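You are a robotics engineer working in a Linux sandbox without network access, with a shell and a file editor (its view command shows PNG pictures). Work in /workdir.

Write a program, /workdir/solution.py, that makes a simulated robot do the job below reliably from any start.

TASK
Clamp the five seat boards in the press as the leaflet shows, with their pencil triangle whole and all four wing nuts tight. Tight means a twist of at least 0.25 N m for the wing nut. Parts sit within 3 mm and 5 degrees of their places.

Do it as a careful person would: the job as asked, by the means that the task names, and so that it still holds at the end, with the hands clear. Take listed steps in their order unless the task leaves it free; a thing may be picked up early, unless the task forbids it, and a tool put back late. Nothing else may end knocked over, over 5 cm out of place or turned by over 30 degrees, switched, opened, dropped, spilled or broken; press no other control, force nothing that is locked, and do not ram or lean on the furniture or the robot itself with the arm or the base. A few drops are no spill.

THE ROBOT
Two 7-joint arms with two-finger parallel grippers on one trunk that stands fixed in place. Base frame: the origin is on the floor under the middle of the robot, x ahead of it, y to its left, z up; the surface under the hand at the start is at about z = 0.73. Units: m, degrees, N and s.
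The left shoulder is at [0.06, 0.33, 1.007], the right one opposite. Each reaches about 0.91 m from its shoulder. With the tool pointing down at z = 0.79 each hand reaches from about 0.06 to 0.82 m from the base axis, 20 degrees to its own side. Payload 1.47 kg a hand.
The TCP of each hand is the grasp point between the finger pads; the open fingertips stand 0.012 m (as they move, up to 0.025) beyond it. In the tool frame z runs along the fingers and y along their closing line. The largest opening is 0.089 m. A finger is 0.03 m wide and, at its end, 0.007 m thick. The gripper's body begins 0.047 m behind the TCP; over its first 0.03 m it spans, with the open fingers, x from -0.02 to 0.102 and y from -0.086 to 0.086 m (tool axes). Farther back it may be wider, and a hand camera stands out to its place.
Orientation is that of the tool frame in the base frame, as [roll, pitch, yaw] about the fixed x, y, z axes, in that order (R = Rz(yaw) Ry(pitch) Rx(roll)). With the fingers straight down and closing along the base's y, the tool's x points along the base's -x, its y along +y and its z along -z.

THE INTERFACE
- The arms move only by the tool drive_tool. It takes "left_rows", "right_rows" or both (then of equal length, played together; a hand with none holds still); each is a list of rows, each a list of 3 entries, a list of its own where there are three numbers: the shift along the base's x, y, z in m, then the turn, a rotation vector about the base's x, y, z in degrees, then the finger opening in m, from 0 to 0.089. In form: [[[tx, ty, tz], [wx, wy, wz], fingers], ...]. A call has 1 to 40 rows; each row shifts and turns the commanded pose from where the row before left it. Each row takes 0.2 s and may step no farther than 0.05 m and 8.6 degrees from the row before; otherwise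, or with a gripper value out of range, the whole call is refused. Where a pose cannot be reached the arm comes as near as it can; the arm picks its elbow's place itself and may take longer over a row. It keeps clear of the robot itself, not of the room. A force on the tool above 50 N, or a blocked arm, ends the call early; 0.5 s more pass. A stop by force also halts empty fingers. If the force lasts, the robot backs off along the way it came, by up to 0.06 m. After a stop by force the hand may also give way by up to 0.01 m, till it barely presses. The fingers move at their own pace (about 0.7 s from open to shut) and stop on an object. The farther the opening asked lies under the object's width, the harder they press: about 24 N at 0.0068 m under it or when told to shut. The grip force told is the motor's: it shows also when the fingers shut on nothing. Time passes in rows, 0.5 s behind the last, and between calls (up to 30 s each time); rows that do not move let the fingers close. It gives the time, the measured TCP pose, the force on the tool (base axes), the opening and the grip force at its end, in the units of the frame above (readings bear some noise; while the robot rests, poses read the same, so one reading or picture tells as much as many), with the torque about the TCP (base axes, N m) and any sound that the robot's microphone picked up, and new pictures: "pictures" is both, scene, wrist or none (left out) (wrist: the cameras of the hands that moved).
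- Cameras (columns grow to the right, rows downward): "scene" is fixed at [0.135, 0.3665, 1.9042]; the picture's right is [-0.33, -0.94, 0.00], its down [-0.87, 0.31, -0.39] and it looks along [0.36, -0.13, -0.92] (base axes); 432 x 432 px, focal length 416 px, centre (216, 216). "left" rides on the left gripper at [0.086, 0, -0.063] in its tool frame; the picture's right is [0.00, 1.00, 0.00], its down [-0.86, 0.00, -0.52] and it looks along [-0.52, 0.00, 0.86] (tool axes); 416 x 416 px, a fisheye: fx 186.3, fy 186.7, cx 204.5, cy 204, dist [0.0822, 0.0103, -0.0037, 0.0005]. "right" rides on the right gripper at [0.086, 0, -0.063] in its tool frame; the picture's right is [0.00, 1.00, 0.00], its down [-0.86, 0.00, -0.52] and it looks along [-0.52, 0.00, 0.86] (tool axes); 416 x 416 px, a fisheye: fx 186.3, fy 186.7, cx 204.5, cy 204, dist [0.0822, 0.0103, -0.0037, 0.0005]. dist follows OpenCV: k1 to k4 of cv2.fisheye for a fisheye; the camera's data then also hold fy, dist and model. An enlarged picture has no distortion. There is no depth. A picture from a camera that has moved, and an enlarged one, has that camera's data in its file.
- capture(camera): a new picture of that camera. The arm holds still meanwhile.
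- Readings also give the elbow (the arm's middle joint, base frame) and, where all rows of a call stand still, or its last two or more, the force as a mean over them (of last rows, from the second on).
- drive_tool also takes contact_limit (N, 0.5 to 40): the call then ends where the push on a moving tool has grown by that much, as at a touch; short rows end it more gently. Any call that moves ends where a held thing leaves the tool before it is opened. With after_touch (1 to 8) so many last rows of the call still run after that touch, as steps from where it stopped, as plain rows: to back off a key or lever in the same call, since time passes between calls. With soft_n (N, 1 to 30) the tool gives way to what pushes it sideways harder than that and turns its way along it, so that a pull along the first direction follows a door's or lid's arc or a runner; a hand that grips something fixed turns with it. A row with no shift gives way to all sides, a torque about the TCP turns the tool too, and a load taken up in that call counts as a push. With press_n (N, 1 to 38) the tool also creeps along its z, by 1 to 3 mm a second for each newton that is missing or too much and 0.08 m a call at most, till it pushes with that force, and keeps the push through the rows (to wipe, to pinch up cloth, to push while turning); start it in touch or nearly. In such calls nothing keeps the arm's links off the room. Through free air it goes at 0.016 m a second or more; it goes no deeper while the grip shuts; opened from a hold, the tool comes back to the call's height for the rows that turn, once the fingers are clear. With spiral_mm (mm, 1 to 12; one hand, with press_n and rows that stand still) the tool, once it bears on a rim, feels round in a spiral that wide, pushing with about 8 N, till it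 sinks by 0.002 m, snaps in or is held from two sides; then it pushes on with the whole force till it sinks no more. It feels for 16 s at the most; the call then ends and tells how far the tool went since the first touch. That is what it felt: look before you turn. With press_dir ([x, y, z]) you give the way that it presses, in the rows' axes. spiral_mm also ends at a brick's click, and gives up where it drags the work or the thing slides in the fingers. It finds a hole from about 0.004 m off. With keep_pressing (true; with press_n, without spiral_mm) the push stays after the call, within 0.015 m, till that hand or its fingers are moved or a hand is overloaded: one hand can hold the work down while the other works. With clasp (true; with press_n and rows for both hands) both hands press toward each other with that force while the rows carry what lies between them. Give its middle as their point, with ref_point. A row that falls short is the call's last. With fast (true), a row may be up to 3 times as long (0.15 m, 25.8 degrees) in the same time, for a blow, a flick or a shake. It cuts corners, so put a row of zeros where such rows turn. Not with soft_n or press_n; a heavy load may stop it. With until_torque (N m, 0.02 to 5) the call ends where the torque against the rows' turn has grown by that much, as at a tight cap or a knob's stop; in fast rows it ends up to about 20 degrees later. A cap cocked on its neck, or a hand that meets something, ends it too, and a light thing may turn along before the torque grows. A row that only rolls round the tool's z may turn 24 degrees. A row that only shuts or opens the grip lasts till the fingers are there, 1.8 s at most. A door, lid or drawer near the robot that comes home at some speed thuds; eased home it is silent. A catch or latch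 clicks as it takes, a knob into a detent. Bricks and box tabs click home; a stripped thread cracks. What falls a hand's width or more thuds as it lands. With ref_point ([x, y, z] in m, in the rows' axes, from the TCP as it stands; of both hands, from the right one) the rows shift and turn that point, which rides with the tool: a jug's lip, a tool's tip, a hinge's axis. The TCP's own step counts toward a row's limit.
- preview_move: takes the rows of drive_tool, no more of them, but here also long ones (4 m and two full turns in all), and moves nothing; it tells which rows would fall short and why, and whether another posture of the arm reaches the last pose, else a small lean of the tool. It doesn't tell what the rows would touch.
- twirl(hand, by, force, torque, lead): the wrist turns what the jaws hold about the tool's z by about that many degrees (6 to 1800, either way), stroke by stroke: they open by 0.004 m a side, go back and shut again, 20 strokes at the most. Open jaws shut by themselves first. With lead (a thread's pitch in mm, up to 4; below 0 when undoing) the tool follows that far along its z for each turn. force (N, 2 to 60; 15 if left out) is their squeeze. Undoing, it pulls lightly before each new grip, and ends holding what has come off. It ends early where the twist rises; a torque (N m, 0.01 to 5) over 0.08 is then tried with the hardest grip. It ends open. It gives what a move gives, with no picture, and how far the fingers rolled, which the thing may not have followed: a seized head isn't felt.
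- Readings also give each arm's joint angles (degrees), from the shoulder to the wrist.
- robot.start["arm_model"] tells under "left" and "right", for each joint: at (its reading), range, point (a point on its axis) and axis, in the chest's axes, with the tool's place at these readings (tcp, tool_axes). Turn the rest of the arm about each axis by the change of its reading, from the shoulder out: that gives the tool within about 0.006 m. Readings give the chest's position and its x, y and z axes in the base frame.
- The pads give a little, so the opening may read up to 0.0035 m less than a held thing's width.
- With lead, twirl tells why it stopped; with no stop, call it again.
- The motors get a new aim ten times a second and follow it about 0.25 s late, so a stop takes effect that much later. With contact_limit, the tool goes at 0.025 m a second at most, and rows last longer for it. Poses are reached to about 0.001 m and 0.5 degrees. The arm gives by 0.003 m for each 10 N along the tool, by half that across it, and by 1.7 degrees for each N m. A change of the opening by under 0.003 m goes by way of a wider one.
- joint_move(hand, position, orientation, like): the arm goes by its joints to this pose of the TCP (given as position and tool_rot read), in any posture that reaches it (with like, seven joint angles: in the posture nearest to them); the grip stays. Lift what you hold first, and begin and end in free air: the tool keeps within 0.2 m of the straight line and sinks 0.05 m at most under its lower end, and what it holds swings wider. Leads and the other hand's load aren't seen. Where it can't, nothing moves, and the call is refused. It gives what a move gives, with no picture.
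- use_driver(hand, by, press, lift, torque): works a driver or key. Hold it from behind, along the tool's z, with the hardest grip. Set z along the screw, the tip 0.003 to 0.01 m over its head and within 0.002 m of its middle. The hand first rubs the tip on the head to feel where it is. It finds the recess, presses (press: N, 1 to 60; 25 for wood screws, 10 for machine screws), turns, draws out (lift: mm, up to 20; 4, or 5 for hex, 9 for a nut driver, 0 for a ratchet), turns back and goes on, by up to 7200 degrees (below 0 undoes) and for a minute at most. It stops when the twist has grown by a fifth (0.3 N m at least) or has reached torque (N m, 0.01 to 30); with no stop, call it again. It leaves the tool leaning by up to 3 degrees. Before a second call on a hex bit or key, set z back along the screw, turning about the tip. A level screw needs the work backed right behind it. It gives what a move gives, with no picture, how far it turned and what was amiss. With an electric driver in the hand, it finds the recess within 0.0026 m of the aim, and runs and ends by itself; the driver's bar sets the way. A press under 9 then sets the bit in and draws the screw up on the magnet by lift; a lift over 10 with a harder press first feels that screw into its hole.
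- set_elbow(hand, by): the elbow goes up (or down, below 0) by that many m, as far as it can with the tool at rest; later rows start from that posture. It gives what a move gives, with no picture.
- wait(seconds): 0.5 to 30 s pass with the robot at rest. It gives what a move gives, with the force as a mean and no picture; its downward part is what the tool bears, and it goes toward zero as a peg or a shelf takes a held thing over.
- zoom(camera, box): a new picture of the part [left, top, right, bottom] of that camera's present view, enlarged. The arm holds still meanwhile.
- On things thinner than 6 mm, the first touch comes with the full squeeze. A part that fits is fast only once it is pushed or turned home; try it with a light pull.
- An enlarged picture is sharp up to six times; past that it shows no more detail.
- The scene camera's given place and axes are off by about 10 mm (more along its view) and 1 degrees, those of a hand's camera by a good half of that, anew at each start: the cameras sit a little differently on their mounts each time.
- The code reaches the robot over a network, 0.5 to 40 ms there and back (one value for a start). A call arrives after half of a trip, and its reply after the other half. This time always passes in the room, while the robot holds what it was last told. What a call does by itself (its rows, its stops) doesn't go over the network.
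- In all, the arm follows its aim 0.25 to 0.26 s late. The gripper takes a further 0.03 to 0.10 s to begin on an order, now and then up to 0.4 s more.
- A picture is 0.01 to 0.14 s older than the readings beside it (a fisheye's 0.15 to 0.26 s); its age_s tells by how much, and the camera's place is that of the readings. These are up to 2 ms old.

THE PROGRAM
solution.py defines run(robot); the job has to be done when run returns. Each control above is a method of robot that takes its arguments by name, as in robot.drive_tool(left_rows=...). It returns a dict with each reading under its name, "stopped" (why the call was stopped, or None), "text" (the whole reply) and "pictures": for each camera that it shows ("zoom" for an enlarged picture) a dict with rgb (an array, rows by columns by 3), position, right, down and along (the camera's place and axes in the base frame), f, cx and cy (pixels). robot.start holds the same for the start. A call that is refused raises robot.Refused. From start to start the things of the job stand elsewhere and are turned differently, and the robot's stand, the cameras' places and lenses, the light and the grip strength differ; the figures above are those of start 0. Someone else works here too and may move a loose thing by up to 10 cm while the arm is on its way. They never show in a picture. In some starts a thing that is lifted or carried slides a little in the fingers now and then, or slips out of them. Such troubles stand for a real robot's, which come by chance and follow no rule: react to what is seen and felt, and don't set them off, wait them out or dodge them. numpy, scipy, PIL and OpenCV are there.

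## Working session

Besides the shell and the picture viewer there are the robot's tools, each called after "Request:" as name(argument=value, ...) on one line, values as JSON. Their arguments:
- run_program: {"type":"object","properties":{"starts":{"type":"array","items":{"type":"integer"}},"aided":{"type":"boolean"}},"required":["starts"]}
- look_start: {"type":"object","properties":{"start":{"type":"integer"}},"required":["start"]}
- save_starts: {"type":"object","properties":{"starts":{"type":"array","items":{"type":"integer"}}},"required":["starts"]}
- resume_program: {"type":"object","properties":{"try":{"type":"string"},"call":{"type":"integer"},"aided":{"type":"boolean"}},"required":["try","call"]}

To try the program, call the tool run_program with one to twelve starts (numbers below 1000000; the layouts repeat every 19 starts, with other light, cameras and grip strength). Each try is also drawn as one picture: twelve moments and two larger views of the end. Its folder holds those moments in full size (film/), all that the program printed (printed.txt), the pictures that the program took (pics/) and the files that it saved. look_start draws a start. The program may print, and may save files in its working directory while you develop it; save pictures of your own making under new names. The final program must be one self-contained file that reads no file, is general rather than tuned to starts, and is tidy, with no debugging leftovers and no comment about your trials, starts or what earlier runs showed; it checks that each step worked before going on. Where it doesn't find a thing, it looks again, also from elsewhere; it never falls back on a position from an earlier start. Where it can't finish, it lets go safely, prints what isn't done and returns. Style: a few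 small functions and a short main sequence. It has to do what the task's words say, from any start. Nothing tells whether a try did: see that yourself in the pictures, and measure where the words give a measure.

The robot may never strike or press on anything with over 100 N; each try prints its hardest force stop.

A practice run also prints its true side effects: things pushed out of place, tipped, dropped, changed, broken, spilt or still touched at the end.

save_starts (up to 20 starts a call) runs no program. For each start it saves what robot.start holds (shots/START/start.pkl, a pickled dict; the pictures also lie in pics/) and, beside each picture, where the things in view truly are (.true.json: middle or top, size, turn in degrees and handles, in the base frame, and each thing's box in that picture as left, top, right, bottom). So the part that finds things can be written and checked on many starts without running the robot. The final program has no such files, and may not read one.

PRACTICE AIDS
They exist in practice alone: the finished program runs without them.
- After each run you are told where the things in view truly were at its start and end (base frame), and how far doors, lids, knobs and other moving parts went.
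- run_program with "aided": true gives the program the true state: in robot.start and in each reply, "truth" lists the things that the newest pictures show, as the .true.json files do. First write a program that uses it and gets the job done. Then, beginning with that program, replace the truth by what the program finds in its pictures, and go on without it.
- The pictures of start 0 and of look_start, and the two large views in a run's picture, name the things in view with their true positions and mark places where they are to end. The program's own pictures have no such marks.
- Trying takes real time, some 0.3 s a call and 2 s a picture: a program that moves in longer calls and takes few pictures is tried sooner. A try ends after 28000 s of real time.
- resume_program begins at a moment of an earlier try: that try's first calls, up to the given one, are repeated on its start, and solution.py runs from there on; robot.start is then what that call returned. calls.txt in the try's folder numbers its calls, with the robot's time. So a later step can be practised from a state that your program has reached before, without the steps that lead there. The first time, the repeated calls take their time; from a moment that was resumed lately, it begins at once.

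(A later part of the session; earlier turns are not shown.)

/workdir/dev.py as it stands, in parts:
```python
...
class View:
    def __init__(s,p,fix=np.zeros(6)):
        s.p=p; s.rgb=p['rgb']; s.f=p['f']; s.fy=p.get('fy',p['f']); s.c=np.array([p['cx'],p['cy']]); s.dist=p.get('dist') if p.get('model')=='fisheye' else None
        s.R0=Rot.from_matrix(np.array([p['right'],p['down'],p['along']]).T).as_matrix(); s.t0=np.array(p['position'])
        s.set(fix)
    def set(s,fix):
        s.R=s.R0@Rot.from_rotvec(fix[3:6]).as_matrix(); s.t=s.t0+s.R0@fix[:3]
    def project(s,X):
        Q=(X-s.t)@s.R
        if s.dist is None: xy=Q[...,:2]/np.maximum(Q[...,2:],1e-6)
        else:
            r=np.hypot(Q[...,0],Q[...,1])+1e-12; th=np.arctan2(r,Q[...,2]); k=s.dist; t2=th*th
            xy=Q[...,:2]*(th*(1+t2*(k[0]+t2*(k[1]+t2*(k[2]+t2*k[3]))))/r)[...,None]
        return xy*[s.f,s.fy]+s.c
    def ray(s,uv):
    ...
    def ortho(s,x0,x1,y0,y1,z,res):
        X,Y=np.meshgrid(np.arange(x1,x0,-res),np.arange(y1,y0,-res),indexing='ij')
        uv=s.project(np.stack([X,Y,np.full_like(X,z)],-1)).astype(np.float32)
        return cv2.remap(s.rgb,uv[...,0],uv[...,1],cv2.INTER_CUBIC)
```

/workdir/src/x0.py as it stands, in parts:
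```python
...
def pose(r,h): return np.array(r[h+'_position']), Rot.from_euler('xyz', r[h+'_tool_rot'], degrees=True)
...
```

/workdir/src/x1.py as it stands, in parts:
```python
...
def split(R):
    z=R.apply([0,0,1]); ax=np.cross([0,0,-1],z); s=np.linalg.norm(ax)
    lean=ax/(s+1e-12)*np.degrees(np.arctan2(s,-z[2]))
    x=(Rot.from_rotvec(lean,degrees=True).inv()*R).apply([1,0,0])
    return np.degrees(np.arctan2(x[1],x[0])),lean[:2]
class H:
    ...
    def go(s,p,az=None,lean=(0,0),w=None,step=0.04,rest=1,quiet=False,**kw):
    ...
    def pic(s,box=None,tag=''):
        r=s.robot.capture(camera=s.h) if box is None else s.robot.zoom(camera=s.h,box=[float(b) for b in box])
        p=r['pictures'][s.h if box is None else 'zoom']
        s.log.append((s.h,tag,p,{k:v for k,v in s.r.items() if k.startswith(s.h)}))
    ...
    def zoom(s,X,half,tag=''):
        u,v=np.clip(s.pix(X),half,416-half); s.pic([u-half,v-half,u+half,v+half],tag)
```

Request:
run_program(starts=[0])

```text
start 0: the program ran to its end; ended at 82 s after 109 calls; force stops 0; side effects: none; picture: runs/004_start0/film.png
truly, at the start (base frame, m): seat board middle [0.654, 0.53, 0.74], turned 6.0 degrees; seat board middle [0.807, 0.587, 0.74], turned -3.0 degrees; seat board middle [0.404, 0.156, 0.74], turned -169.0 degrees; seat board middle [0.726, 0.535, 0.74], turned 180.0 degrees; seat board middle [0.467, 0.523, 0.74], turned -125.0 degrees; wedge block middle [0.908, -0.218, 0.753], turned 23.0 degrees; clamping bar middle [0.657, -0.031, 0.743], turned 0.0 degrees; clamping bar middle [0.74, -0.094, 0.743], turned 3.0 degrees; thick washer middle [0.759, -0.163, 0.734], turned 165.0 degrees; thick washer middle [0.454, -0.012, 0.734], turned -164.0 degrees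; thick washer middle [0.42, -0.174, 0.734], turned -110.0 degrees; thick washer middle [0.584, -0.332, 0.734], turned -67.0 degrees; wing nut middle [0.333, -0.017, 0.741], turned 95.0 degrees; wing nut middle [0.61, -0.252, 0.741], turned -63.0 degrees; wing nut middle [0.492, -0.127, 0.741], turned 174.0 degrees; wing nut middle [0.398, -0.236, 0.741], turned 53.0 degrees
truly, at the end (base frame, m): seat board middle [0.654, 0.53, 0.74], turned 6.0 degrees; seat board middle [0.807, 0.587, 0.74], turned -3.0 degrees; seat board middle [0.404, 0.156, 0.74], turned -169.0 degrees; seat board middle [0.726, 0.535, 0.74], turned 180.0 degrees; seat board middle [0.467, 0.523, 0.74], turned -125.0 degrees; wedge block middle [0.908, -0.218, 0.753], turned 23.0 degrees; clamping bar middle [0.657, -0.031, 0.743], turned 0.0 degrees; clamping bar middle [0.74, -0.094, 0.743], turned 3.0 degrees; thick washer middle [0.759, -0.163, 0.734], turned 165.0 degrees; thick washer middle [0.454, -0.012, 0.734], turned -164.0 degrees; thick washer middle [0.42, -0.174, 0.734], turned -110.0 degrees; thick washer middle [0.584, -0.332, 0.734], turned -67.0 degrees; wing nut middle [0.333, -0.017, 0.741], turned 95.0 degrees; wing nut middle [0.61, -0.252, 0.741], turned -63.0 degrees; wing nut middle [0.492, -0.127, 0.741], turned 174.0 degrees; wing nut middle [0.398, -0.236, 0.741], turned 53.0 degrees
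0.1] 36.0
  rel [0.3 0.  0. ] [-0.2 -0.3 -0.2] [180.0, 0.0, 0.0] 36.9
  rel [0.3 0.  0. ] [-0.2 -0.3 -0.2] [180.0, 0.0, 0.0] 37.8
  rel [0.3 0.  0. ] [ 0.8 -0.6 -0.1] [180.0, 0.0, -0.1] 38.7
  rel [0.3 0.  0. ] [ 0.9 -0.2 -0.6] [180.0, 0.0, -0.1] 39.7
  rel [-0.3  0.   0. ] [ 1.  -0.2 -0.4] [180.0, 0.0, -0.1] 40.6
  rel [-0.3  0.   0. ] [ 1.  -0.2 -0.4] [180.0, 0.0, -0.1] 41.5
  rel [-0.3  0.   0. ] [ 0.6 -0.1 -1.1] [180.0, -0.1, -0.1] 42.4
  rel [-0.3  0.   0. ] [ 0.6 -0.1 -1.3] [180.0, 0.0, -0.1] 43.4
  rel [-0.3  0.   0. ] [ 0.6 -0.1 -1.3] [180.0, 0.0, -0.1] 44.3
  rel [0.  0.3 0. ] [-0.3  0.3 -1.2] [180.0, 0.0, 0.0] 45.2
  rel [0.  0.3 0. ] [-0.3  0.2 -1.3] [180.0, 0.0, 0.0] 46.1
  rel [0.  0.3 0. ] [ 0.   1.4 -1.2] [180.0, 0.0, -0.1] 47.0
  rel [0.  0.3 0. ] [ 0.   1.4 -1.3] [180.0, 0.0, 0.0] 48.0
  rel [0.  0.3 0. ] [ 0.   1.4 -1.3] [180.0, 0.0, -0.1] 48.9
  rel [ 0.  -0.3  0. ] [ 0.   1.4 -1.3] [180.0, 0.0, -0.1] 49.8
  rel [ 0.  -0.3  0. ] [ 0.   1.4 -1.3] [180.0, 0.0, -0.1] 50.8
  rel [ 0.  -0.3  0. ] [-0.3  0.1 -1.1] [180.0, 0.0, -0.1] 51.7
  rel [ 0.  -0.3  0. ] [ 0.5  0.1 -1.1] [180.0, 0.0, -0.1] 52.6
  rel [ 0.  -0.3  0. ] [ 0.4  0.1 -1.2] [180.0, 0.0, 0.0] 53.5
  rel [ 0.  0. -2.] [-0.1  0.1 -2.6] [180.0, 0.0, 0.0] 54.5
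  rel [ 0.  0. -2.] [ 0.1  0.1 -4.5] [180.0, 0.0, 0.0] 55.4
  rel [ 0.  0. -2.] [-0.4  0.3 -6.6] [180.0, 0.0, 0.0] 56.3
  rel [0. 0. 2.] [-0.7  0.1 -4.2] [180.0, -0.1, -0.1] 57.2
  rel [0. 0. 2.] [-0.9 -0.6 -2.6] [180.0, -0.1, -0.1] 58.1
  rel [0. 0. 2.] [-0.7  0.1 -0.5] [180.0, -0.1, -0.1] 59.1
right go [ 400. -200. 1000.] 90 [0. 0.] err [-0.2 -0.1 -2.8] [-0.2  0.1  0.1] [13.0, -21.6, 7.1, 133.1, 2.6, 68.5, -71.5] None 61.6
right go [ 500. -100.  950.] 0 [0. 0.] err [ 1.4 -0.1  2. ] [ 0.   0.2 -0. ] [10.5, 6.5, 17.7, 112.1, -2.1, 61.9, 29.1] None 64.9
right go [ 450. -200.  900.] -80 [0. 0.] err [-0.4 -0.1 -0.4] [-0.06 -0.21  0.2 ] [5.5, -6.4, 12.8, 135.7, 1.7, 50.4, 97.0] None 67.9
right go [ 550. -150.  900.] 140 [0. 0.] err [-0.3  0.3  0.1] [ 0.14  0.01 -0.2 ] [1.6, 14.6, 20.0, 111.1, -5.9, 55.3, -115.4] None 74.4
right go [ 720. -200.  870.] 100 [  0. -30.] err [-0.1  0.3  0.5] [0.16 0.15 0.11] [9.2, 29.5, 2.1, 105.0, -21.3, 17.2, -70.5] None 77.1
right go [ 720. -300.  850.] 150 [  0. -30.] err [0.  0.  0.3] [-0.19 -0.28  0.19] [-13.8, 31.0, 15.8, 108.4, -32.4, 13.0, -122.7] None 79.2
right go [ 450. -236.  790.] 150 [0. 0.] err [ 0.5 -1.9  0.2] [-0.16  0.32 -0.2 ] [-21.8, 7.8, 34.3, 142.8, -8.7, 31.3, -130.1] None 81.6
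```

```bash
cd /workdir; head -22 runs/004_start0/printed.txt | cut -c1-200; python - <<'E'
from dev import *
L=pickle.load(open('runs/004_start0/log.pkl','rb'))
print([(i,l[1]) for i,l in enumerate(L)])
idx=[i for i,l in enumerate(L) if l[1] in('nut','washer','bar')][3:12]+[50,51,52,53]+[1,2,7]
ims=[L[i][2]['rgb'] for i in idx]
Image.fromarray(np.vstack([np.hstack(ims[i:i+4]) for i in range(0,16,4)])).save('m.png')
E
```

```text
right go [ 350. -400. 1050.] 160 [0. 0.] err [-0.4  0.4  1.7] [ 0.22  0.03 -0.1 ] [17.5, -39.4, -22.2, 134.2, -13.8, 83.2, -158.3] None 2.5
left go [ 620.  200. 1000.] -170 [0. 0.] err [-1.2  1.7  0.3] [ 0.12 -0.08  0.  ] [47.0, 24.5, -43.3, 86.2, 17.0, 75.9, -167.8] None 5.2
left go [550. 300. 980.] -110 [-10.   0.] err [ 1.3 -1.9 -0.1] [-0.13 -0.32  0.04] [53.2, 6.3, -56.0, 110.8, 16.7, 66.8, -119.5] None 8.6
left go [ 620.  200. 1000.] -80 [0. 0.] err [ 0.7 -0.4 -0.7] [-0.21  0.06 -0.  ] [54.5, 29.5, -55.2, 85.0, 24.6, 78.2, -82.3] None 10.7
left go [ 600.  200. 1020.] 0 [  0. -15.] err [-0.7  0.3  0.2] [0.1  0.2  0.03] [89.6, 27.5, -87.4, 106.2, 30.2, 59.8, -6.5] None 14.0
left go [ 600.  150. 1000.] 70 [10.  0.] err [ 0.6  0.4 -0.7] [ 0.05 -0.18  0.06] [72.8, 50.5, -83.0, 80.9, 40.0, 89.2, 64.4] None 17.1
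left go [500. 250. 980.] 20 [  0. -25.] err [-0.9  0.6  1.3] [-0.33 -0.02 -0.01] [127.5, 40.7, -121.2, 140.9, 47.5, 44.4, -2.9] None 19.9
left go [600. 250. 900.] 0 [0. 0.] err [ 1.1 -0.6  1.3] [ 0.  -0.1  0. ] [60.8, 33.5, -62.9, 103.1, 33.1, 64.2, -13.5] None 22.1
  rel [20.  0.  0.] [18.6 -0.7 -0.9] [180.0, 0.0, -0.1] 23.0
  rel [-20.   0.   0.] [-1.2 -0.2 -1. ] [180.0, -0.1, 0.0] 23.9
  rel [20.  0.  0.] [18.9 -0.8 -0.9] [180.0, 0.0, -0.1] 24.9
  rel [-20.   0.   0.] [-1. -1.  0.] [180.0, -0.1, 0.0] 25.8
  rel [20.  0.  0.] [20.6  0.  -0.9] [180.0, 0.0, 0.0] 26.7
  rel [-20.   0.   0.] [ 0.  -0.1 -0.5] [180.0, -0.1, -0.1] 27.6
  rel [20.  0.  0.] [19.6 -0.8 -0.7] [180.0, 0.0, -0.1] 28.6
  rel [-20.   0.   0.] [-0.4 -0.6 -0.5] [180.0, -0.1, -0.1] 29.5
  rel [ 0. 20.  0.] [-0.5 18.9 -0.6] [180.0, 0.0, 0.0] 30.4
  rel [  0. -20.   0.] [-0.3 -0.8 -0.1] [180.0, 0.0, -0.1] 31.4
  rel [ 0. 20.  0.] [ 0.4 19.5 -0.1] [180.0, 0.0, 0.0] 32.3
  rel [  0. -20.   0.] [-0.1 -0.3 -0.7] [180.0, 0.0, -0.1] 33.2
  rel [ 0. 20.  0.] [-0.2 19.6 -1. ] [180.0, -0.1, 0.0] 34.1
  rel [  0. -20.   0.] [-0.5 -1.4 -0.4] [180.0, 0.0, -0.1] 35.0
[(0, 'press'), (1, 'corner'), (2, 'corner'), (3, 'corner'), (4, 'corner'), (5, 'press'), (6, 'corner'), (7, 'corner'), (8, 'corner'), (9, 'corner'), (10, 'press'), (11, 'corner'), (12, 'corner'), (13, 'corner'), (14, 'corner'), (15, 'press'), (16, 'corner'), (17, 'corner'), (18, 'corner'), (19, 'corner'), (20, 'press'), (21, 'corner'), (22, 'corner'), (23, 'corner'), (24, 'corner'), (25, 'press'), (26, 'corner'), (27, 'corner'), (28, 'corner'), (29, 'corner'), (30, 'all'), (31, 'parts'), (32, 'nut'), (33, 'washer'), (34, 'bar'), (35, 'all'), (36, 'parts'), (37, 'nut'), (38, 'washer'), (39, 'bar'), (40, 'all'), (41, 'parts'), (42, 'nut'), (43, 'washer'), (44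, 'bar'), (45, 'all'), (46, 'parts'), (47, 'nut'), (48, 'washer'), (49, 'bar'), (50, 'wedge'), (51, 'wedge'), (52, 'nut2'), (53, 'nut2')]
```

View /workdir/m.png

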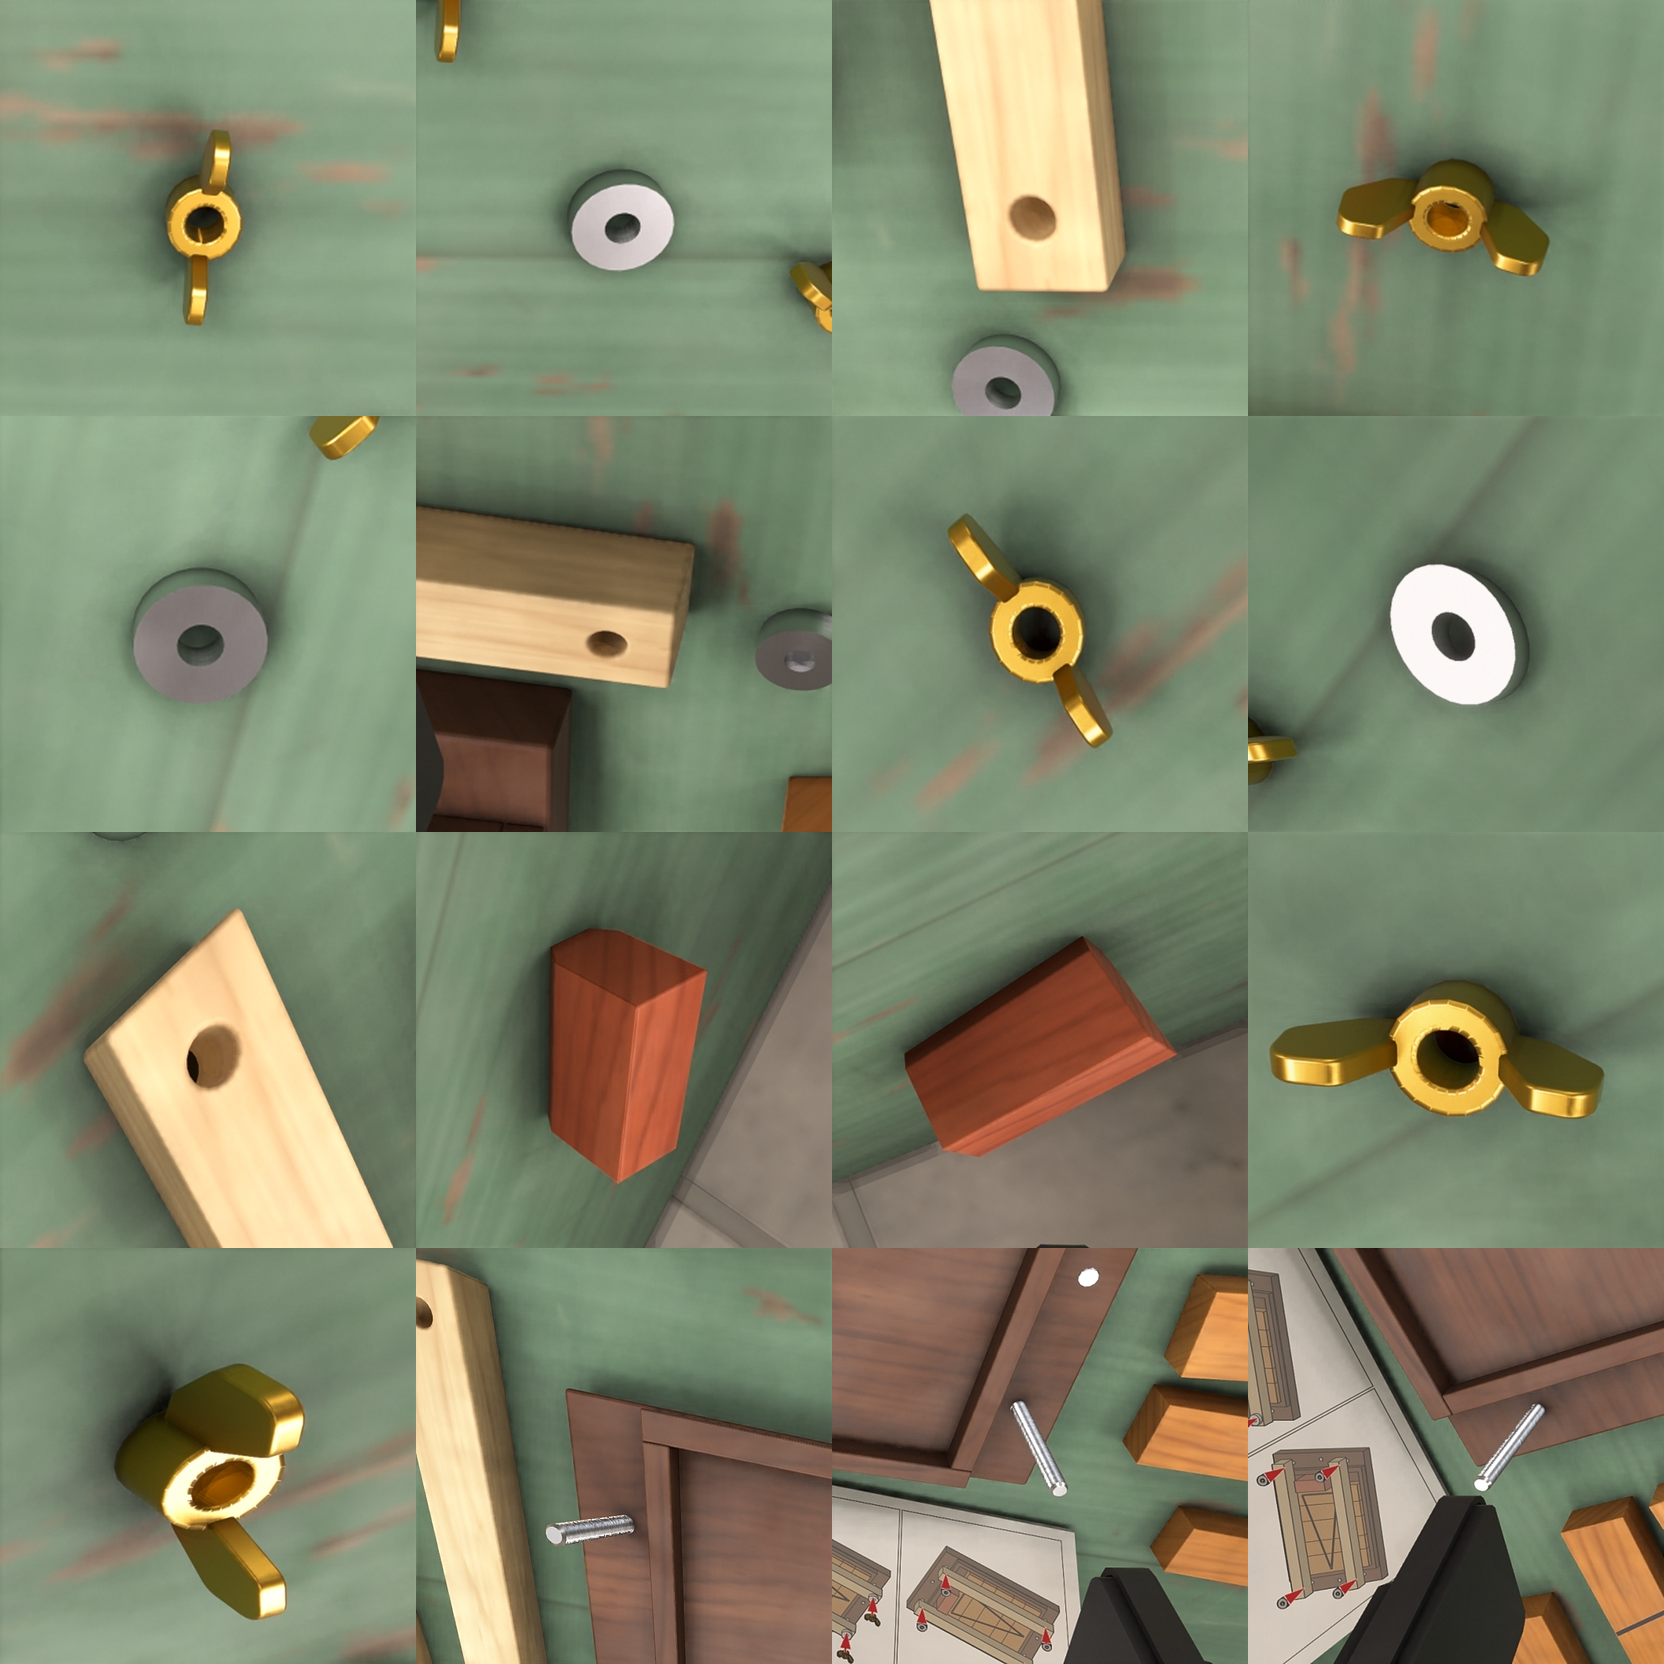

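```bash
cd /workdir; cat > cal1.py <<'E'
from dev import *
def feats(v,zr,res):
    x0,x1,y0,y1=zr
    o=v.ortho(x0,x1,y0,y1,0.745,res)
    k,d=cv2.SIFT_create(contrastThreshold=0.01,enable_precise_upscale=True).detectAndCompute(cv2.cvtColor(o,cv2.COLOR_RGB2GRAY),None)
    P=np.array([[x1-q.pt[1]*res,y1-q.pt[0]*res,0.745] for q in k]); uv=v.project(P)
    ok=(uv>6).all(1)&(uv<410).all(1)
    return P[ok],uv[ok],d[ok]
def calib(V,zr,res=0.0006,off=None):
    F=[feats(v,zr,res) for v in V];M=[]
    for i in range(len(V)):
      for j in range(i+1,len(V)):
        if np.linalg.norm(V[i].t-V[j].t)<0.02: continue
        m=cv2.BFMatcher().knnMatch(F[i][2],F[j][2],k=2)
        g=[(a.queryIdx,a.trainIdx) for a,b in m if a.distance<0.75*b.distance and np.linalg.norm(F[i][0][a.queryIdx]-F[j][0][a.trainIdx])<0.03]
        if g:
            g=np.array(g); M.append((i,j,F[i][1][g[:,0]],F[j][1][g[:,1]]))
    def resid(x):
        for v in V: v.set(x)
        out=[]
        for i,j,a,b in M:
            o=x[6] if off is None else off
            da,db=V[i].ray(a+o),V[j].ray(b+o); n=np.cross(da,db); n/=np.linalg.norm(n,axis=1)[:,None]
            out.append(n@(V[j].t-V[i].t)*1000)
        return np.concatenate(out)
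    s=least_squares(resid,np.zeros(7),loss='cauchy',f_scale=0.3,x_scale=[1e-3]*6+[0.3])
    print(len(s.fun),s.x*1000,np.median(abs(s.fun)),s.cost)
    resid(s.x)
    return s.x
if __name__=='__main__':
    L=pickle.load(open('runs/004_start0/log.pkl','rb'))
    V=[View(l[2]) for l in L[:30]]
    zr=(0.4,0.85,-0.05,0.5)
    calib(V[::5],zr,0.001); calib(V[::5],zr,0.001,0.5);calib(V[::5],zr,0.0006,0.5); calib(V,zr); x=calib(V,zr,off=0.5)
    np.save('fix4.npy',x)
E
time python cal1.py
```

```text
1813 [ -1.5891  -6.7637  -3.7809   2.2438  -9.4756  -8.1237 216.464 ] 0.5290033592353282 148.76088721572648
1907 [-2.0162 -7.0152 -4.1429  2.3739 -9.7725 -7.2429  0.    ] 0.5246511205684983 153.79014167869644
2322 [-1.9378 -7.0665 -4.3608  1.9173 -9.747  -7.5922  0.    ] 0.530108980629891 200.83210989797115
7278 [ -1.6433  -7.0575  -3.4231   1.7136  -9.2037  -8.3451 200.523 ] 0.5430739799538846 690.0999727517722
7524 [-1.858  -7.2619 -3.7375  1.6641 -9.6785 -7.1802  0.    ] 0.5581494710910893 709.9829023429055
real	0m15.689s
user	0m21.833s
sys	0m2.156s
```

```bash
cd /workdir; cat > cal2.py <<'E'
from cal1 import *
L=pickle.load(open('runs/004_start0/log.pkl','rb'))
V=[View(l[2]) for l in L[:30]]
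zr=(0.4,0.85,-0.05,0.5)
F=[feats(v,zr,0.0006) for v in V];M=[]
for i in range(len(V)):
  for j in range(i+1,len(V)):
    if i//5==j//5: continue
    m=cv2.BFMatcher().knnMatch(F[i][2],F[j][2],k=2)
    g=[(a.queryIdx,a.trainIdx) for a,b in m if a.distance<0.75*b.distance and np.linalg.norm(F[i][0][a.queryIdx]-F[j][0][a.trainIdx])<0.03]
    if g:
        g=np.array(g); M.append((i,j,F[i][1][g[:,0]],F[j][1][g[:,1]]))
def resid(x,mode,sp,sr,off=0.5):
    for k,v in enumerate(V):
        v.set(x)
        if mode==1:
            r=L[k][3]; R=Rot.from_euler('xyz',r['left_tool_rot'],degrees=True).as_matrix()
            v.t=v.t-v.t0+np.array(r['left_position'])+R@[0.086,0,-0.063]
        e=x[7+6*(k//5):13+6*(k//5)]
        v.t=v.t+e[:3]*sp; v.R=Rot.from_rotvec(e[3:]*sr).as_matrix()@v.R
    out=[]
    for i,j,a,b in M:
        da,db=V[i].ray(a+off),V[j].ray(b+off); n=np.cross(da,db); n/=np.linalg.norm(n,axis=1)[:,None]
        out.append(n@(V[j].t-V[i].t)*1000)
    return np.concatenate(out+[x[7:]*0.3])
x0=np.zeros(43);x0[:7]=np.load('fix4.npy')
for mode,sp,sr in [(0,0,0),(1,0,0),(0,1e-3,0),(0,0,2e-3),(0,1e-3,2e-3)]:
    s=least_squares(resid,x0,args=(mode,sp,sr),loss='cauchy',f_scale=0.3,x_scale=[1e-3]*6+[1]*37,max_nfev=30)
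    print(mode,sp,sr,s.x[:6]*1000,np.median(abs(s.fun)),s.cost)
    if sp+sr: print(s.x[7:].reshape(6,6).round(2))
for k in range(0,30,5):
    r=L[k][3]; R=Rot.from_euler('xyz',r['left_tool_rot'],degrees=True).as_matrix()
    print((np.array(r['left_position'])+R@[0.086,0,-0.063]-V[k].t0)*1000)
E
time python cal2.py
```

```text
0 0 0 [-1.9402 -7.3632 -3.8193  1.4313 -9.4457 -7.213 ] 0.5665014727913884 688.4073846305342
1 0 0 [-1.9486 -7.3529 -3.937   1.6481 -9.3768 -6.5534] 0.587840417434512 695.1915498876615
0 0.001 0 [ 40.8409   2.1758 111.2771  50.8659 -10.2257  -0.3925] 0.0377311245558875 18.321235861454557
[[   0.06  -55.75   -0.56    0.      0.     -0.  ]
 [  81.4  -100.25   17.79   -0.     -0.     -0.  ]
 [   0.45   15.42    0.32    0.      0.      0.  ]
 [ -47.83   21.95  -28.08    0.      0.     -0.  ]
 [ -63.03   14.91   -2.3     0.     -0.      0.  ]
 [  37.85  -39.79   -1.38    0.      0.      0.  ]]
0 0 0.002 [ -1.679   -8.1687  -0.4649   0.2714 -11.0712  -2.9313] 0.5219153453733203 662.2241765219277
[[ 0.   -0.    0.    0.54  2.99 -0.28]
 [ 0.   -0.    0.   -0.29  0.98 -0.22]
 [-0.   -0.   -0.    0.    0.91  0.49]
 [ 0.   -0.   -0.    0.23  0.87  0.42]
 [-0.    0.   -0.    1.68  1.32  0.17]
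 [ 0.    0.   -0.    0.7   0.9  -0.24]]
0 0.001 0.002 [15.5508 18.3093 67.666  30.9581 -3.3827 -4.6547] 0.038989380837323055 19.220478936261365
[[  0.59 -16.68  -0.47  -0.24   0.13  -0.02]
 [ 57.11 -79.07  15.46   0.02   0.09  -0.03]
 [-29.76  32.1    0.35   0.37   0.09   0.07]
 [-48.45   9.31 -28.76   0.07  -0.35  -0.09]
 [-45.82  18.82  -4.36   0.06   0.     0.04]
 [ 53.78 -54.18   3.32  -0.17  -0.02  -0.05]]
[-0.1825  1.1389  1.0497]
[-0.3898  1.1024  1.0634]
[-0.0962  1.3427  0.9997]
[-0.6462  0.99    1.1781]
[-0.4926  1.109   0.9271]
[-0.4142  1.0195  0.8021]
real	0m37.619s
user	0m47.228s
sys	0m0.349s
```

```bash
cd /workdir; sed -i "s/s.c=np.array(\[p\['cx'\],p\['cy'\]\])/s.c=np.array([p['cx'],p['cy']])-0.5/" dev.py; python - <<'E'
from dev import *
from PIL import ImageDraw
L=pickle.load(open('runs/004_start0/log.pkl','rb'))
x=np.load('fix4.npy')
V=[View(l[2],x) for l in L[:30]]
def tile(v,cx,cy,z,h=0.05,res=0.00025):
    o=v.ortho(cx-h,cx+h,cy-h,cy+h,z,res)[:400,:400].copy()
    o[::40,::4]=(0,255,255);o[::4,::40]=(0,255,255)
    return o
rows=[]
for c,(cx,cy) in [(1,(0.56,0.08)),(2,(0.74,0.35))]:
  for z in (0.748,0.76):
    rows.append(np.hstack([tile(V[5*k+c],cx,cy,z) for k in (0,2,3,4)]))
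Image.fromarray(np.vstack(rows)).save('m.png')
E
```

```text
(no output)
```

View /workdir/m.png

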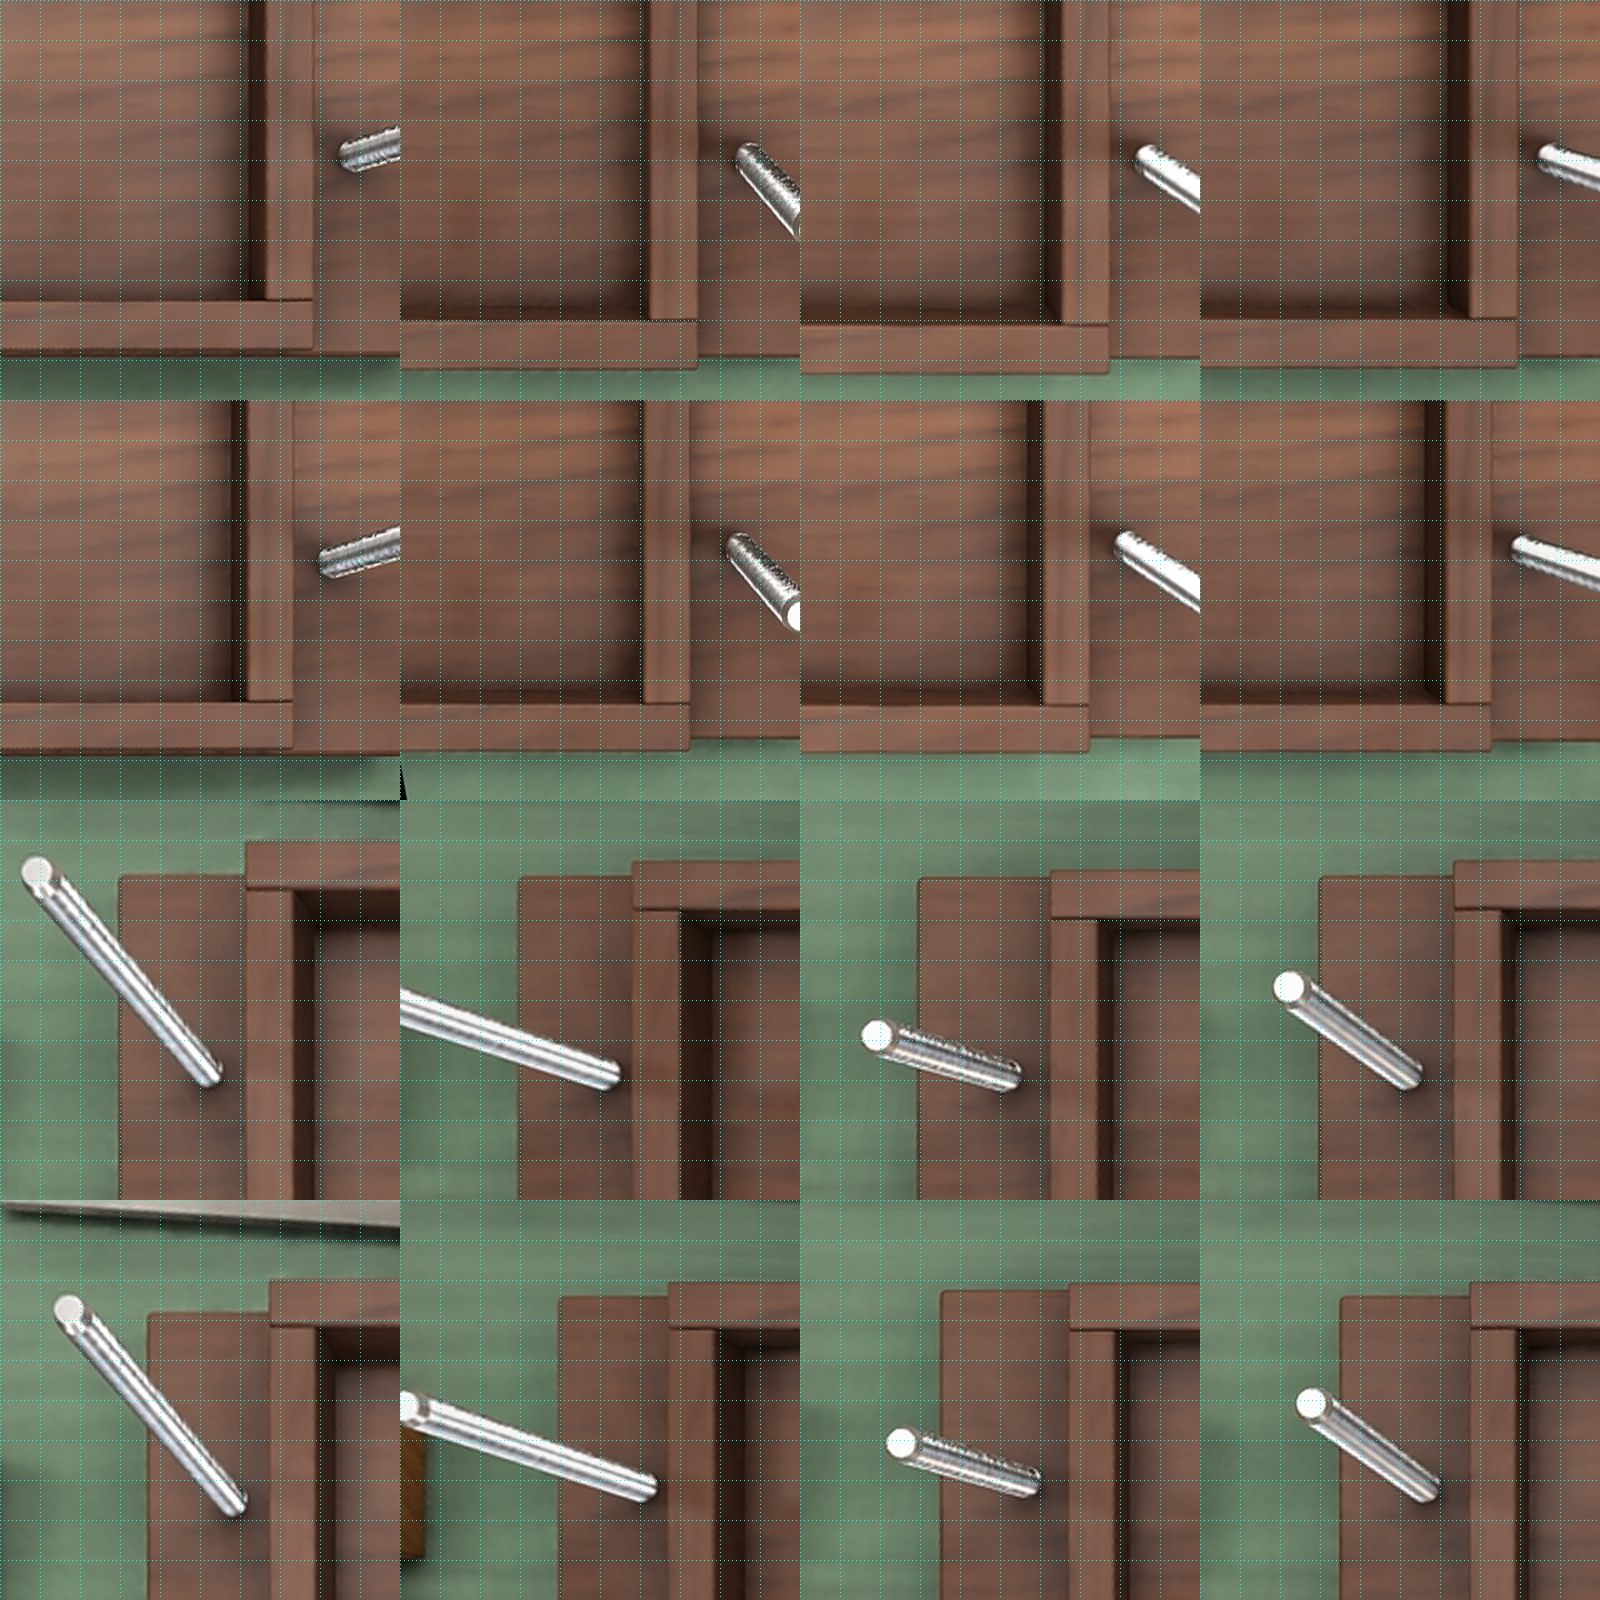

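```bash
cd /workdir; cat > cal3.py <<'E'
from dev import *
from scipy.ndimage import gaussian_filter1d
def find_edges(v,A,B,reach):
    a,b=v.project(A),v.project(B); t=b-a
    n=np.stack([-t[:,1],t[:,0]],1)/(np.linalg.norm(t,axis=1)[:,None]+1e-9)
    K=int(np.clip(reach*v.f/np.median(np.linalg.norm(A-v.t,axis=1)),3,60)*2)+4
    o=np.arange(-K,K+1)*0.5; s=np.linspace(0,1,12)
    P=(a[:,None,None]+t[:,None,None]*s[:,None,None]+n[:,None,None]*o[:,None]).astype(np.float32)
    ok=((P>1)&(P<v.rgb.shape[0]-2)).all((1,2,3))
    P=P.reshape(-1,len(o),2)
    prof=cv2.remap(np.sqrt(v.rgb.astype(np.float32)),P[...,0],P[...,1],cv2.INTER_LINEAR).reshape(len(A),len(s),len(o),3).mean(1)
    g=np.linalg.norm(gaussian_filter1d(prof,2.0,axis=1,order=1,mode='nearest'),axis=2)
    k=np.argmax((g*np.exp(-0.7*(o/o[-1])**2))[:,1:-1],1)+1; i=np.arange(len(A))
    for _ in range(2): k=np.clip(k+(g[i,k+1]>g[i,k])-1*(g[i,k-1]>g[i,k]),1,len(o)-2)
    l,c,r=g[i,k-1],g[i,k],g[i,k+1]
    ok&=(c>=l)&(c>=r)&(c>0.04)
    d=o[k]+0.5*0.5*(l-r)/np.minimum(l-2*c+r,-1e-9)
    return (a+b)/2+n*d[:,None],n,c,ok
def seg(p,q,n):
    s=np.linspace(0.04,0.96,n+1)[:,None]; X=np.array(p)+(np.array(q)-p)*s
    return X[:-1],X[1:]
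def circ(c,r,n):
    a=np.arange(n)*2*np.pi/n; u=np.stack([np.cos(a),np.sin(a),0*a],1); t=np.stack([-np.sin(a),np.cos(a),0*a],1)*r*0.2
    return c+r*u-t,c+r*u+t
names='a b w zr zb hl sx sy zs rs'.split()
G0=np.array([0.1115,0.126,0.012,0.76,0.748,0.175,0.075,0.152,0.813,0.0035])
def model(G,pose):
    a,b,w,zr,zb,hl,sx,sy,zs,rs=G; E=[]
    for s in (-1,1):
        E+=[seg([s*a,-b,zr],[s*a,b,zr],12),seg([-a,s*b,zr],[a,s*b,zr],12),seg([s*(a+w),-b,zr],[s*(a+w),b,zr],12),seg([-a,s*(b+w),zr],[a,s*(b+w),zr],12),seg([-a,s*hl,zb],[a,s*hl,zb],12)]
    for s in (-1,1):
        for t in (-1,1): E.append(circ(np.array([s*sx,t*sy,zs]),rs,12))
    R=Rot.from_euler('z',pose[2]).as_matrix()
    return [np.concatenate([e[k] for e in E])@R.T+[pose[0],pose[1],0] for k in (0,1)]
if __name__=='__main__':
    L=pickle.load(open('runs/004_start0/log.pkl','rb'))
    x=np.load('fix4.npy')
    V=[View(l[2],x) for l in L[:30]]
    # stud height by triangulation
    for k in (0,2,3,4):
        v=V[5*k+2]
        px={0:(37,71),2:None,3:(77,235),4:(90,186)}[k]
        if px: 
            X=np.array([0.74+(200-px[1])*0.00025,0.35+(200-px[0])*0.00025,0.748]); d=X-v.t; S=np.array([0.7208,0.3475]); lam=(S-v.t[:2])@d[:2]/(d[:2]@d[:2]); zs=v.t[2]+lam*d[2]; print(zs)
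    G0[8]=zs
    z=np.concatenate([x[:6],[0.6461,0.195,0],G0,[0]])
    for reach in (0.002,0.0015,0.001):
        A,B=model(z[9:19],z[6:9]); obs=[]
        for v in V: v.set(z[:6]); obs.append(find_edges(v,A,B,reach))
        def res(z,full=False):
            A,B=model(z[9:19],z[6:9]); X=(A+B)/2; out=[]
            for v,(q,n,c,ok) in zip(V,obs):
                v.set(z[:6]); e=((v.project(X)+z[19]-q)*n).sum(1)*np.linalg.norm(X-v.t,axis=1)/v.f*1000
                out.append(np.where(ok,e,np.nan) if full else e[ok])
            return np.array(out) if full else np.concatenate(out)
        s=least_squares(res,z,loss='cauchy',f_scale=0.2,x_scale=[1e-3]*19+[0.3]); z=s.x
        print(len(s.fun),np.median(abs(s.fun)),z[:6]*1000,z[6:9],dict(zip(names,z[9:19].round(5).tolist())),z[19])
    E=res(z,True).reshape(6,5,14,12)
    import warnings;warnings.simplefilter('ignore')
    print(np.nanmedian(E[:,1:],axis=(1,3)).round(2)); print(np.nanmedian(E[:,:1],axis=(1,3)).round(2))
    np.save('z4.npy',z)
E
time python cal3.py
```

```text
0.8133698482887481
0.8137715360697486
0.813402521156235
1856 0.27873338215148186 [-1.6082 -7.1249 -3.96    1.0736 -9.4816 -7.0124] [0.6459 0.1951 0.    ] {'a': 0.11134, 'b': 0.12526, 'w': 0.01114, 'zr': 0.76277, 'zb': 0.74988, 'hl': 0.17481, 'sx': 0.07511, 'sy': 0.1522, 'zs': 0.81382, 'rs': 0.00299} 0.28082078688323
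1858 0.2748057726990185 [-1.5593 -7.2244 -3.9443  0.8164 -9.6    -6.8587] [ 0.6459  0.1951 -0.0002] {'a': 0.11134, 'b': 0.12524, 'w': 0.01115, 'zr': 0.76277, 'zb': 0.74957, 'hl': 0.175, 'sx': 0.07509, 'sy': 0.15212, 'zs': 0.81384, 'rs': 0.00303} 0.3036456360677592
1858 0.27143147486243635 [-1.556  -7.2268 -3.9516  0.7946 -9.6079 -6.8804] [ 0.6459  0.1951 -0.0002] {'a': 0.11134, 'b': 0.12524, 'w': 0.01115, 'zr': 0.76277, 'zb': 0.74949, 'hl': 0.17505, 'sx': 0.07509, 'sy': 0.15212, 'zs': 0.81385, 'rs': 0.00303} 0.30557508131096306
[[ 0.29 -0.41  0.31 -0.19  0.08  0.1  -0.17  0.07 -0.29 -0.04  0.03 -0.   -0.03  0.03]
 [ 0.2  -0.33  0.12  0.06  0.58  0.09  0.02 -0.06 -0.12  0.04 -0.21  0.05 -0.07  0.03]
 [-0.25 -0.87  0.48 -0.6   0.84  0.08 -0.31 -0.16 -0.08  0.06  0.09 -0.08  0.14  0.01]
 [-0.09  0.06  0.78  0.28  0.64 -0.12  0.1   0.01  0.17  0.16  0.02 -0.87 -0.08  0.13]
 [-0.38 -0.14 -0.45 -0.09  0.14 -0.34 -0.14 -0.48 -0.24 -0.34 -0.08 -0.98 -0.05  0.15]
 [ 0.2  -0.24  0.32 -0.17 -0.2   0.16  0.24 -0.12  0.06  0.06 -0.1   0.1  -0.04  0.05]]
[[ -0.14  -0.49   0.07  -0.04  -0.43  -0.24  -0.09  -0.53  -0.32   0.42   0.1    0.11  -0.36   0.04]
 [  0.03  -0.28   0.03  -0.33   0.04   0.29   0.37   0.88 -10.37   0.49   0.02  -0.15  -0.29   0.06]
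 [ -0.39  -2.3    0.68  -1.92  -0.99   0.67  -1.6    0.23  -1.69  -1.17  -0.07   0.13   0.4    1.04]
 [ -0.54   0.07   0.42   0.47   0.3    0.26  -0.13  -0.2   -0.35   0.31   0.16  -0.95   0.17   0.19]
 [ -0.49   0.09   0.72   0.26  -0.03   0.04  -0.11  -0.43  -0.29   0.11    nan  -1.07   0.01   0.13]
 [ -0.15   0.03  -0.36   0.84  -0.04  -0.22   0.92  -0.73  -0.07   0.87   0.24  -0.12  -0.14  -0.1 ]]
real	0m2.675s
user	0m4.608s
sys	0m0.144s
```

```bash
cd /workdir; cat >> src/x1.py <<'E'
    def show(s,tag=''):
        r=s.r;h=s.h
        print(' ',tag,s.p*1000,'az %.1f'%s.az,s.lean,'w',r[h+'_width'],r[h+'_gripper_force'],'F',r[h+'_ft_force'],'T',r[h+'_wrist_torque'],r['stopped'],r['clock'],[l for l in r['text'].split('\n') if not l.startswith(('left_','right_','chest','clock','left joints','right joints','truth'))])
    def grip(s,w):
        s.w=w; s.rows([[[0,0,0],[0,0,0],w]]); 
    def touch(s,d,lim=3,step=0.002,**kw):
        d=np.array(d,float); n=int(min(40,np.ceil(np.linalg.norm(d)/step)))
        s.rows([[list(d/n),[0,0,0],s.w]]*n,contact_limit=lim,**kw)
    def scene(s,X,half,tag=''):
        p=s.robot.start['pictures'].get('scene') or s.robot.capture(camera='scene')['pictures']['scene']; d=np.array(X)-p['position']
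        u,v=np.clip(np.array([d@p['right'],d@p['down']])/(d@p['along'])*p['f']+[p['cx'],p['cy']],half,432-half)
        r=s.robot.zoom(camera='scene',box=[float(b) for b in (u-half,v-half,u+half,v+half)]); s.log.append(('scene',tag,r['pictures']['zoom'],dict(p=s.p)))
    def truth(s,name,near=None):
        T=s.robot.capture(camera=s.h).get('truth'); T=T['things'] if isinstance(T,dict) else T
        T=[t for t in T if name in t['name']]
        if not T: print('   truth none'); return
        t=min(T,key=lambda t:np.linalg.norm(np.array(t['centre'])-(s.p if near is None else near)))
        print('   truth',t); return t
E
cat src/x1.py > solution.py; cat >> solution.py <<'E'
def run(robot):
    L,R=H(robot,'left'),H(robot,'right')
    R.go([0.35,-0.4,1.05],160)
    L.go([0.3,0.2,0.8],-90)
    for w in (0.089,0.07,0.05,0.035,0.02,0.0):
        L.go([0.3,0.2,0.765],w=w,rest=4,quiet=True); L.touch([0,0,-0.03],2,0.001); L.show('touch'); L.pic(None,'fingers')
    L.go([0.3,0.2,0.82],w=0.03)
    b=np.array([-0.0004,0.0011,0])
    L.go(np.array([0.333,-0.017,0.82])+b,-85); L.zoom([0.333,-0.017,0.74],40,'pre')
    L.go(np.array([0.333,-0.017,0.7685])+b,-85); L.zoom([0.333,-0.017,0.74],40,'pre'); L.grip(0); L.show('grip'); L.zoom([0.333,-0.017,0.74],40,'pre')
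    L.go(L.p+[0,0,0.11]); L.show('lift'); L.truth('nut'); L.zoom(L.p-[0,0,0.025],40,'held')
    S=np.array([0.5709,0.3471,0.814])+b
    L.go(S+[0,0,0.06],40); L.go(S+[0,0,0.043]); L.go(S+[0,0,0.043]);L.zoom(L.p-[0,0,0.035],40,'over'); L.truth('nut')
    L.touch([0,0,-0.012],3,0.0005); L.show('touch'); L.zoom(L.p-[0,0,0.035],40,'on'); L.truth('nut')
    L.rows([[[0,0,0],[0,0,0],0]]*5,press_n=8,spiral_mm=3); L.show('spiral'); L.truth('nut')
    for i in range(3):
        L.rows([[[0,0,0],[0,0,-10],0]]*6,press_n=4); L.show('turn'); L.truth('nut')
    L.zoom(L.p-[0,0,0.035],40,'turned')
    L.touch([0,0,0.004],3,0.0005); L.show('pull'); L.truth('nut')
    L.scene(L.p+[0,0,0.05],50,'side')
    pickle.dump(L.log+R.log,open('log.pkl','wb'))
E
cat > show.py <<'E'
import sys
from dev import *
from PIL import ImageDraw
L=pickle.load(open(sys.argv[1]+'/log.pkl','rb'))
idx=eval(sys.argv[2]) if len(sys.argv)>2 else range(len(L))
ims=[]
for i in idx:
    im=Image.fromarray(L[i][2]['rgb']).resize((380,380)); ImageDraw.Draw(im).text((2,2),f'{i} {L[i][1]}',fill=(255,0,255)); ims.append(np.array(im))
while len(ims)%4: ims.append(ims[0]*0)
Image.fromarray(np.vstack([np.hstack(ims[i:i+4]) for i in range(0,len(ims),4)])).save('m.png')
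E
```

```text
(no output)
```

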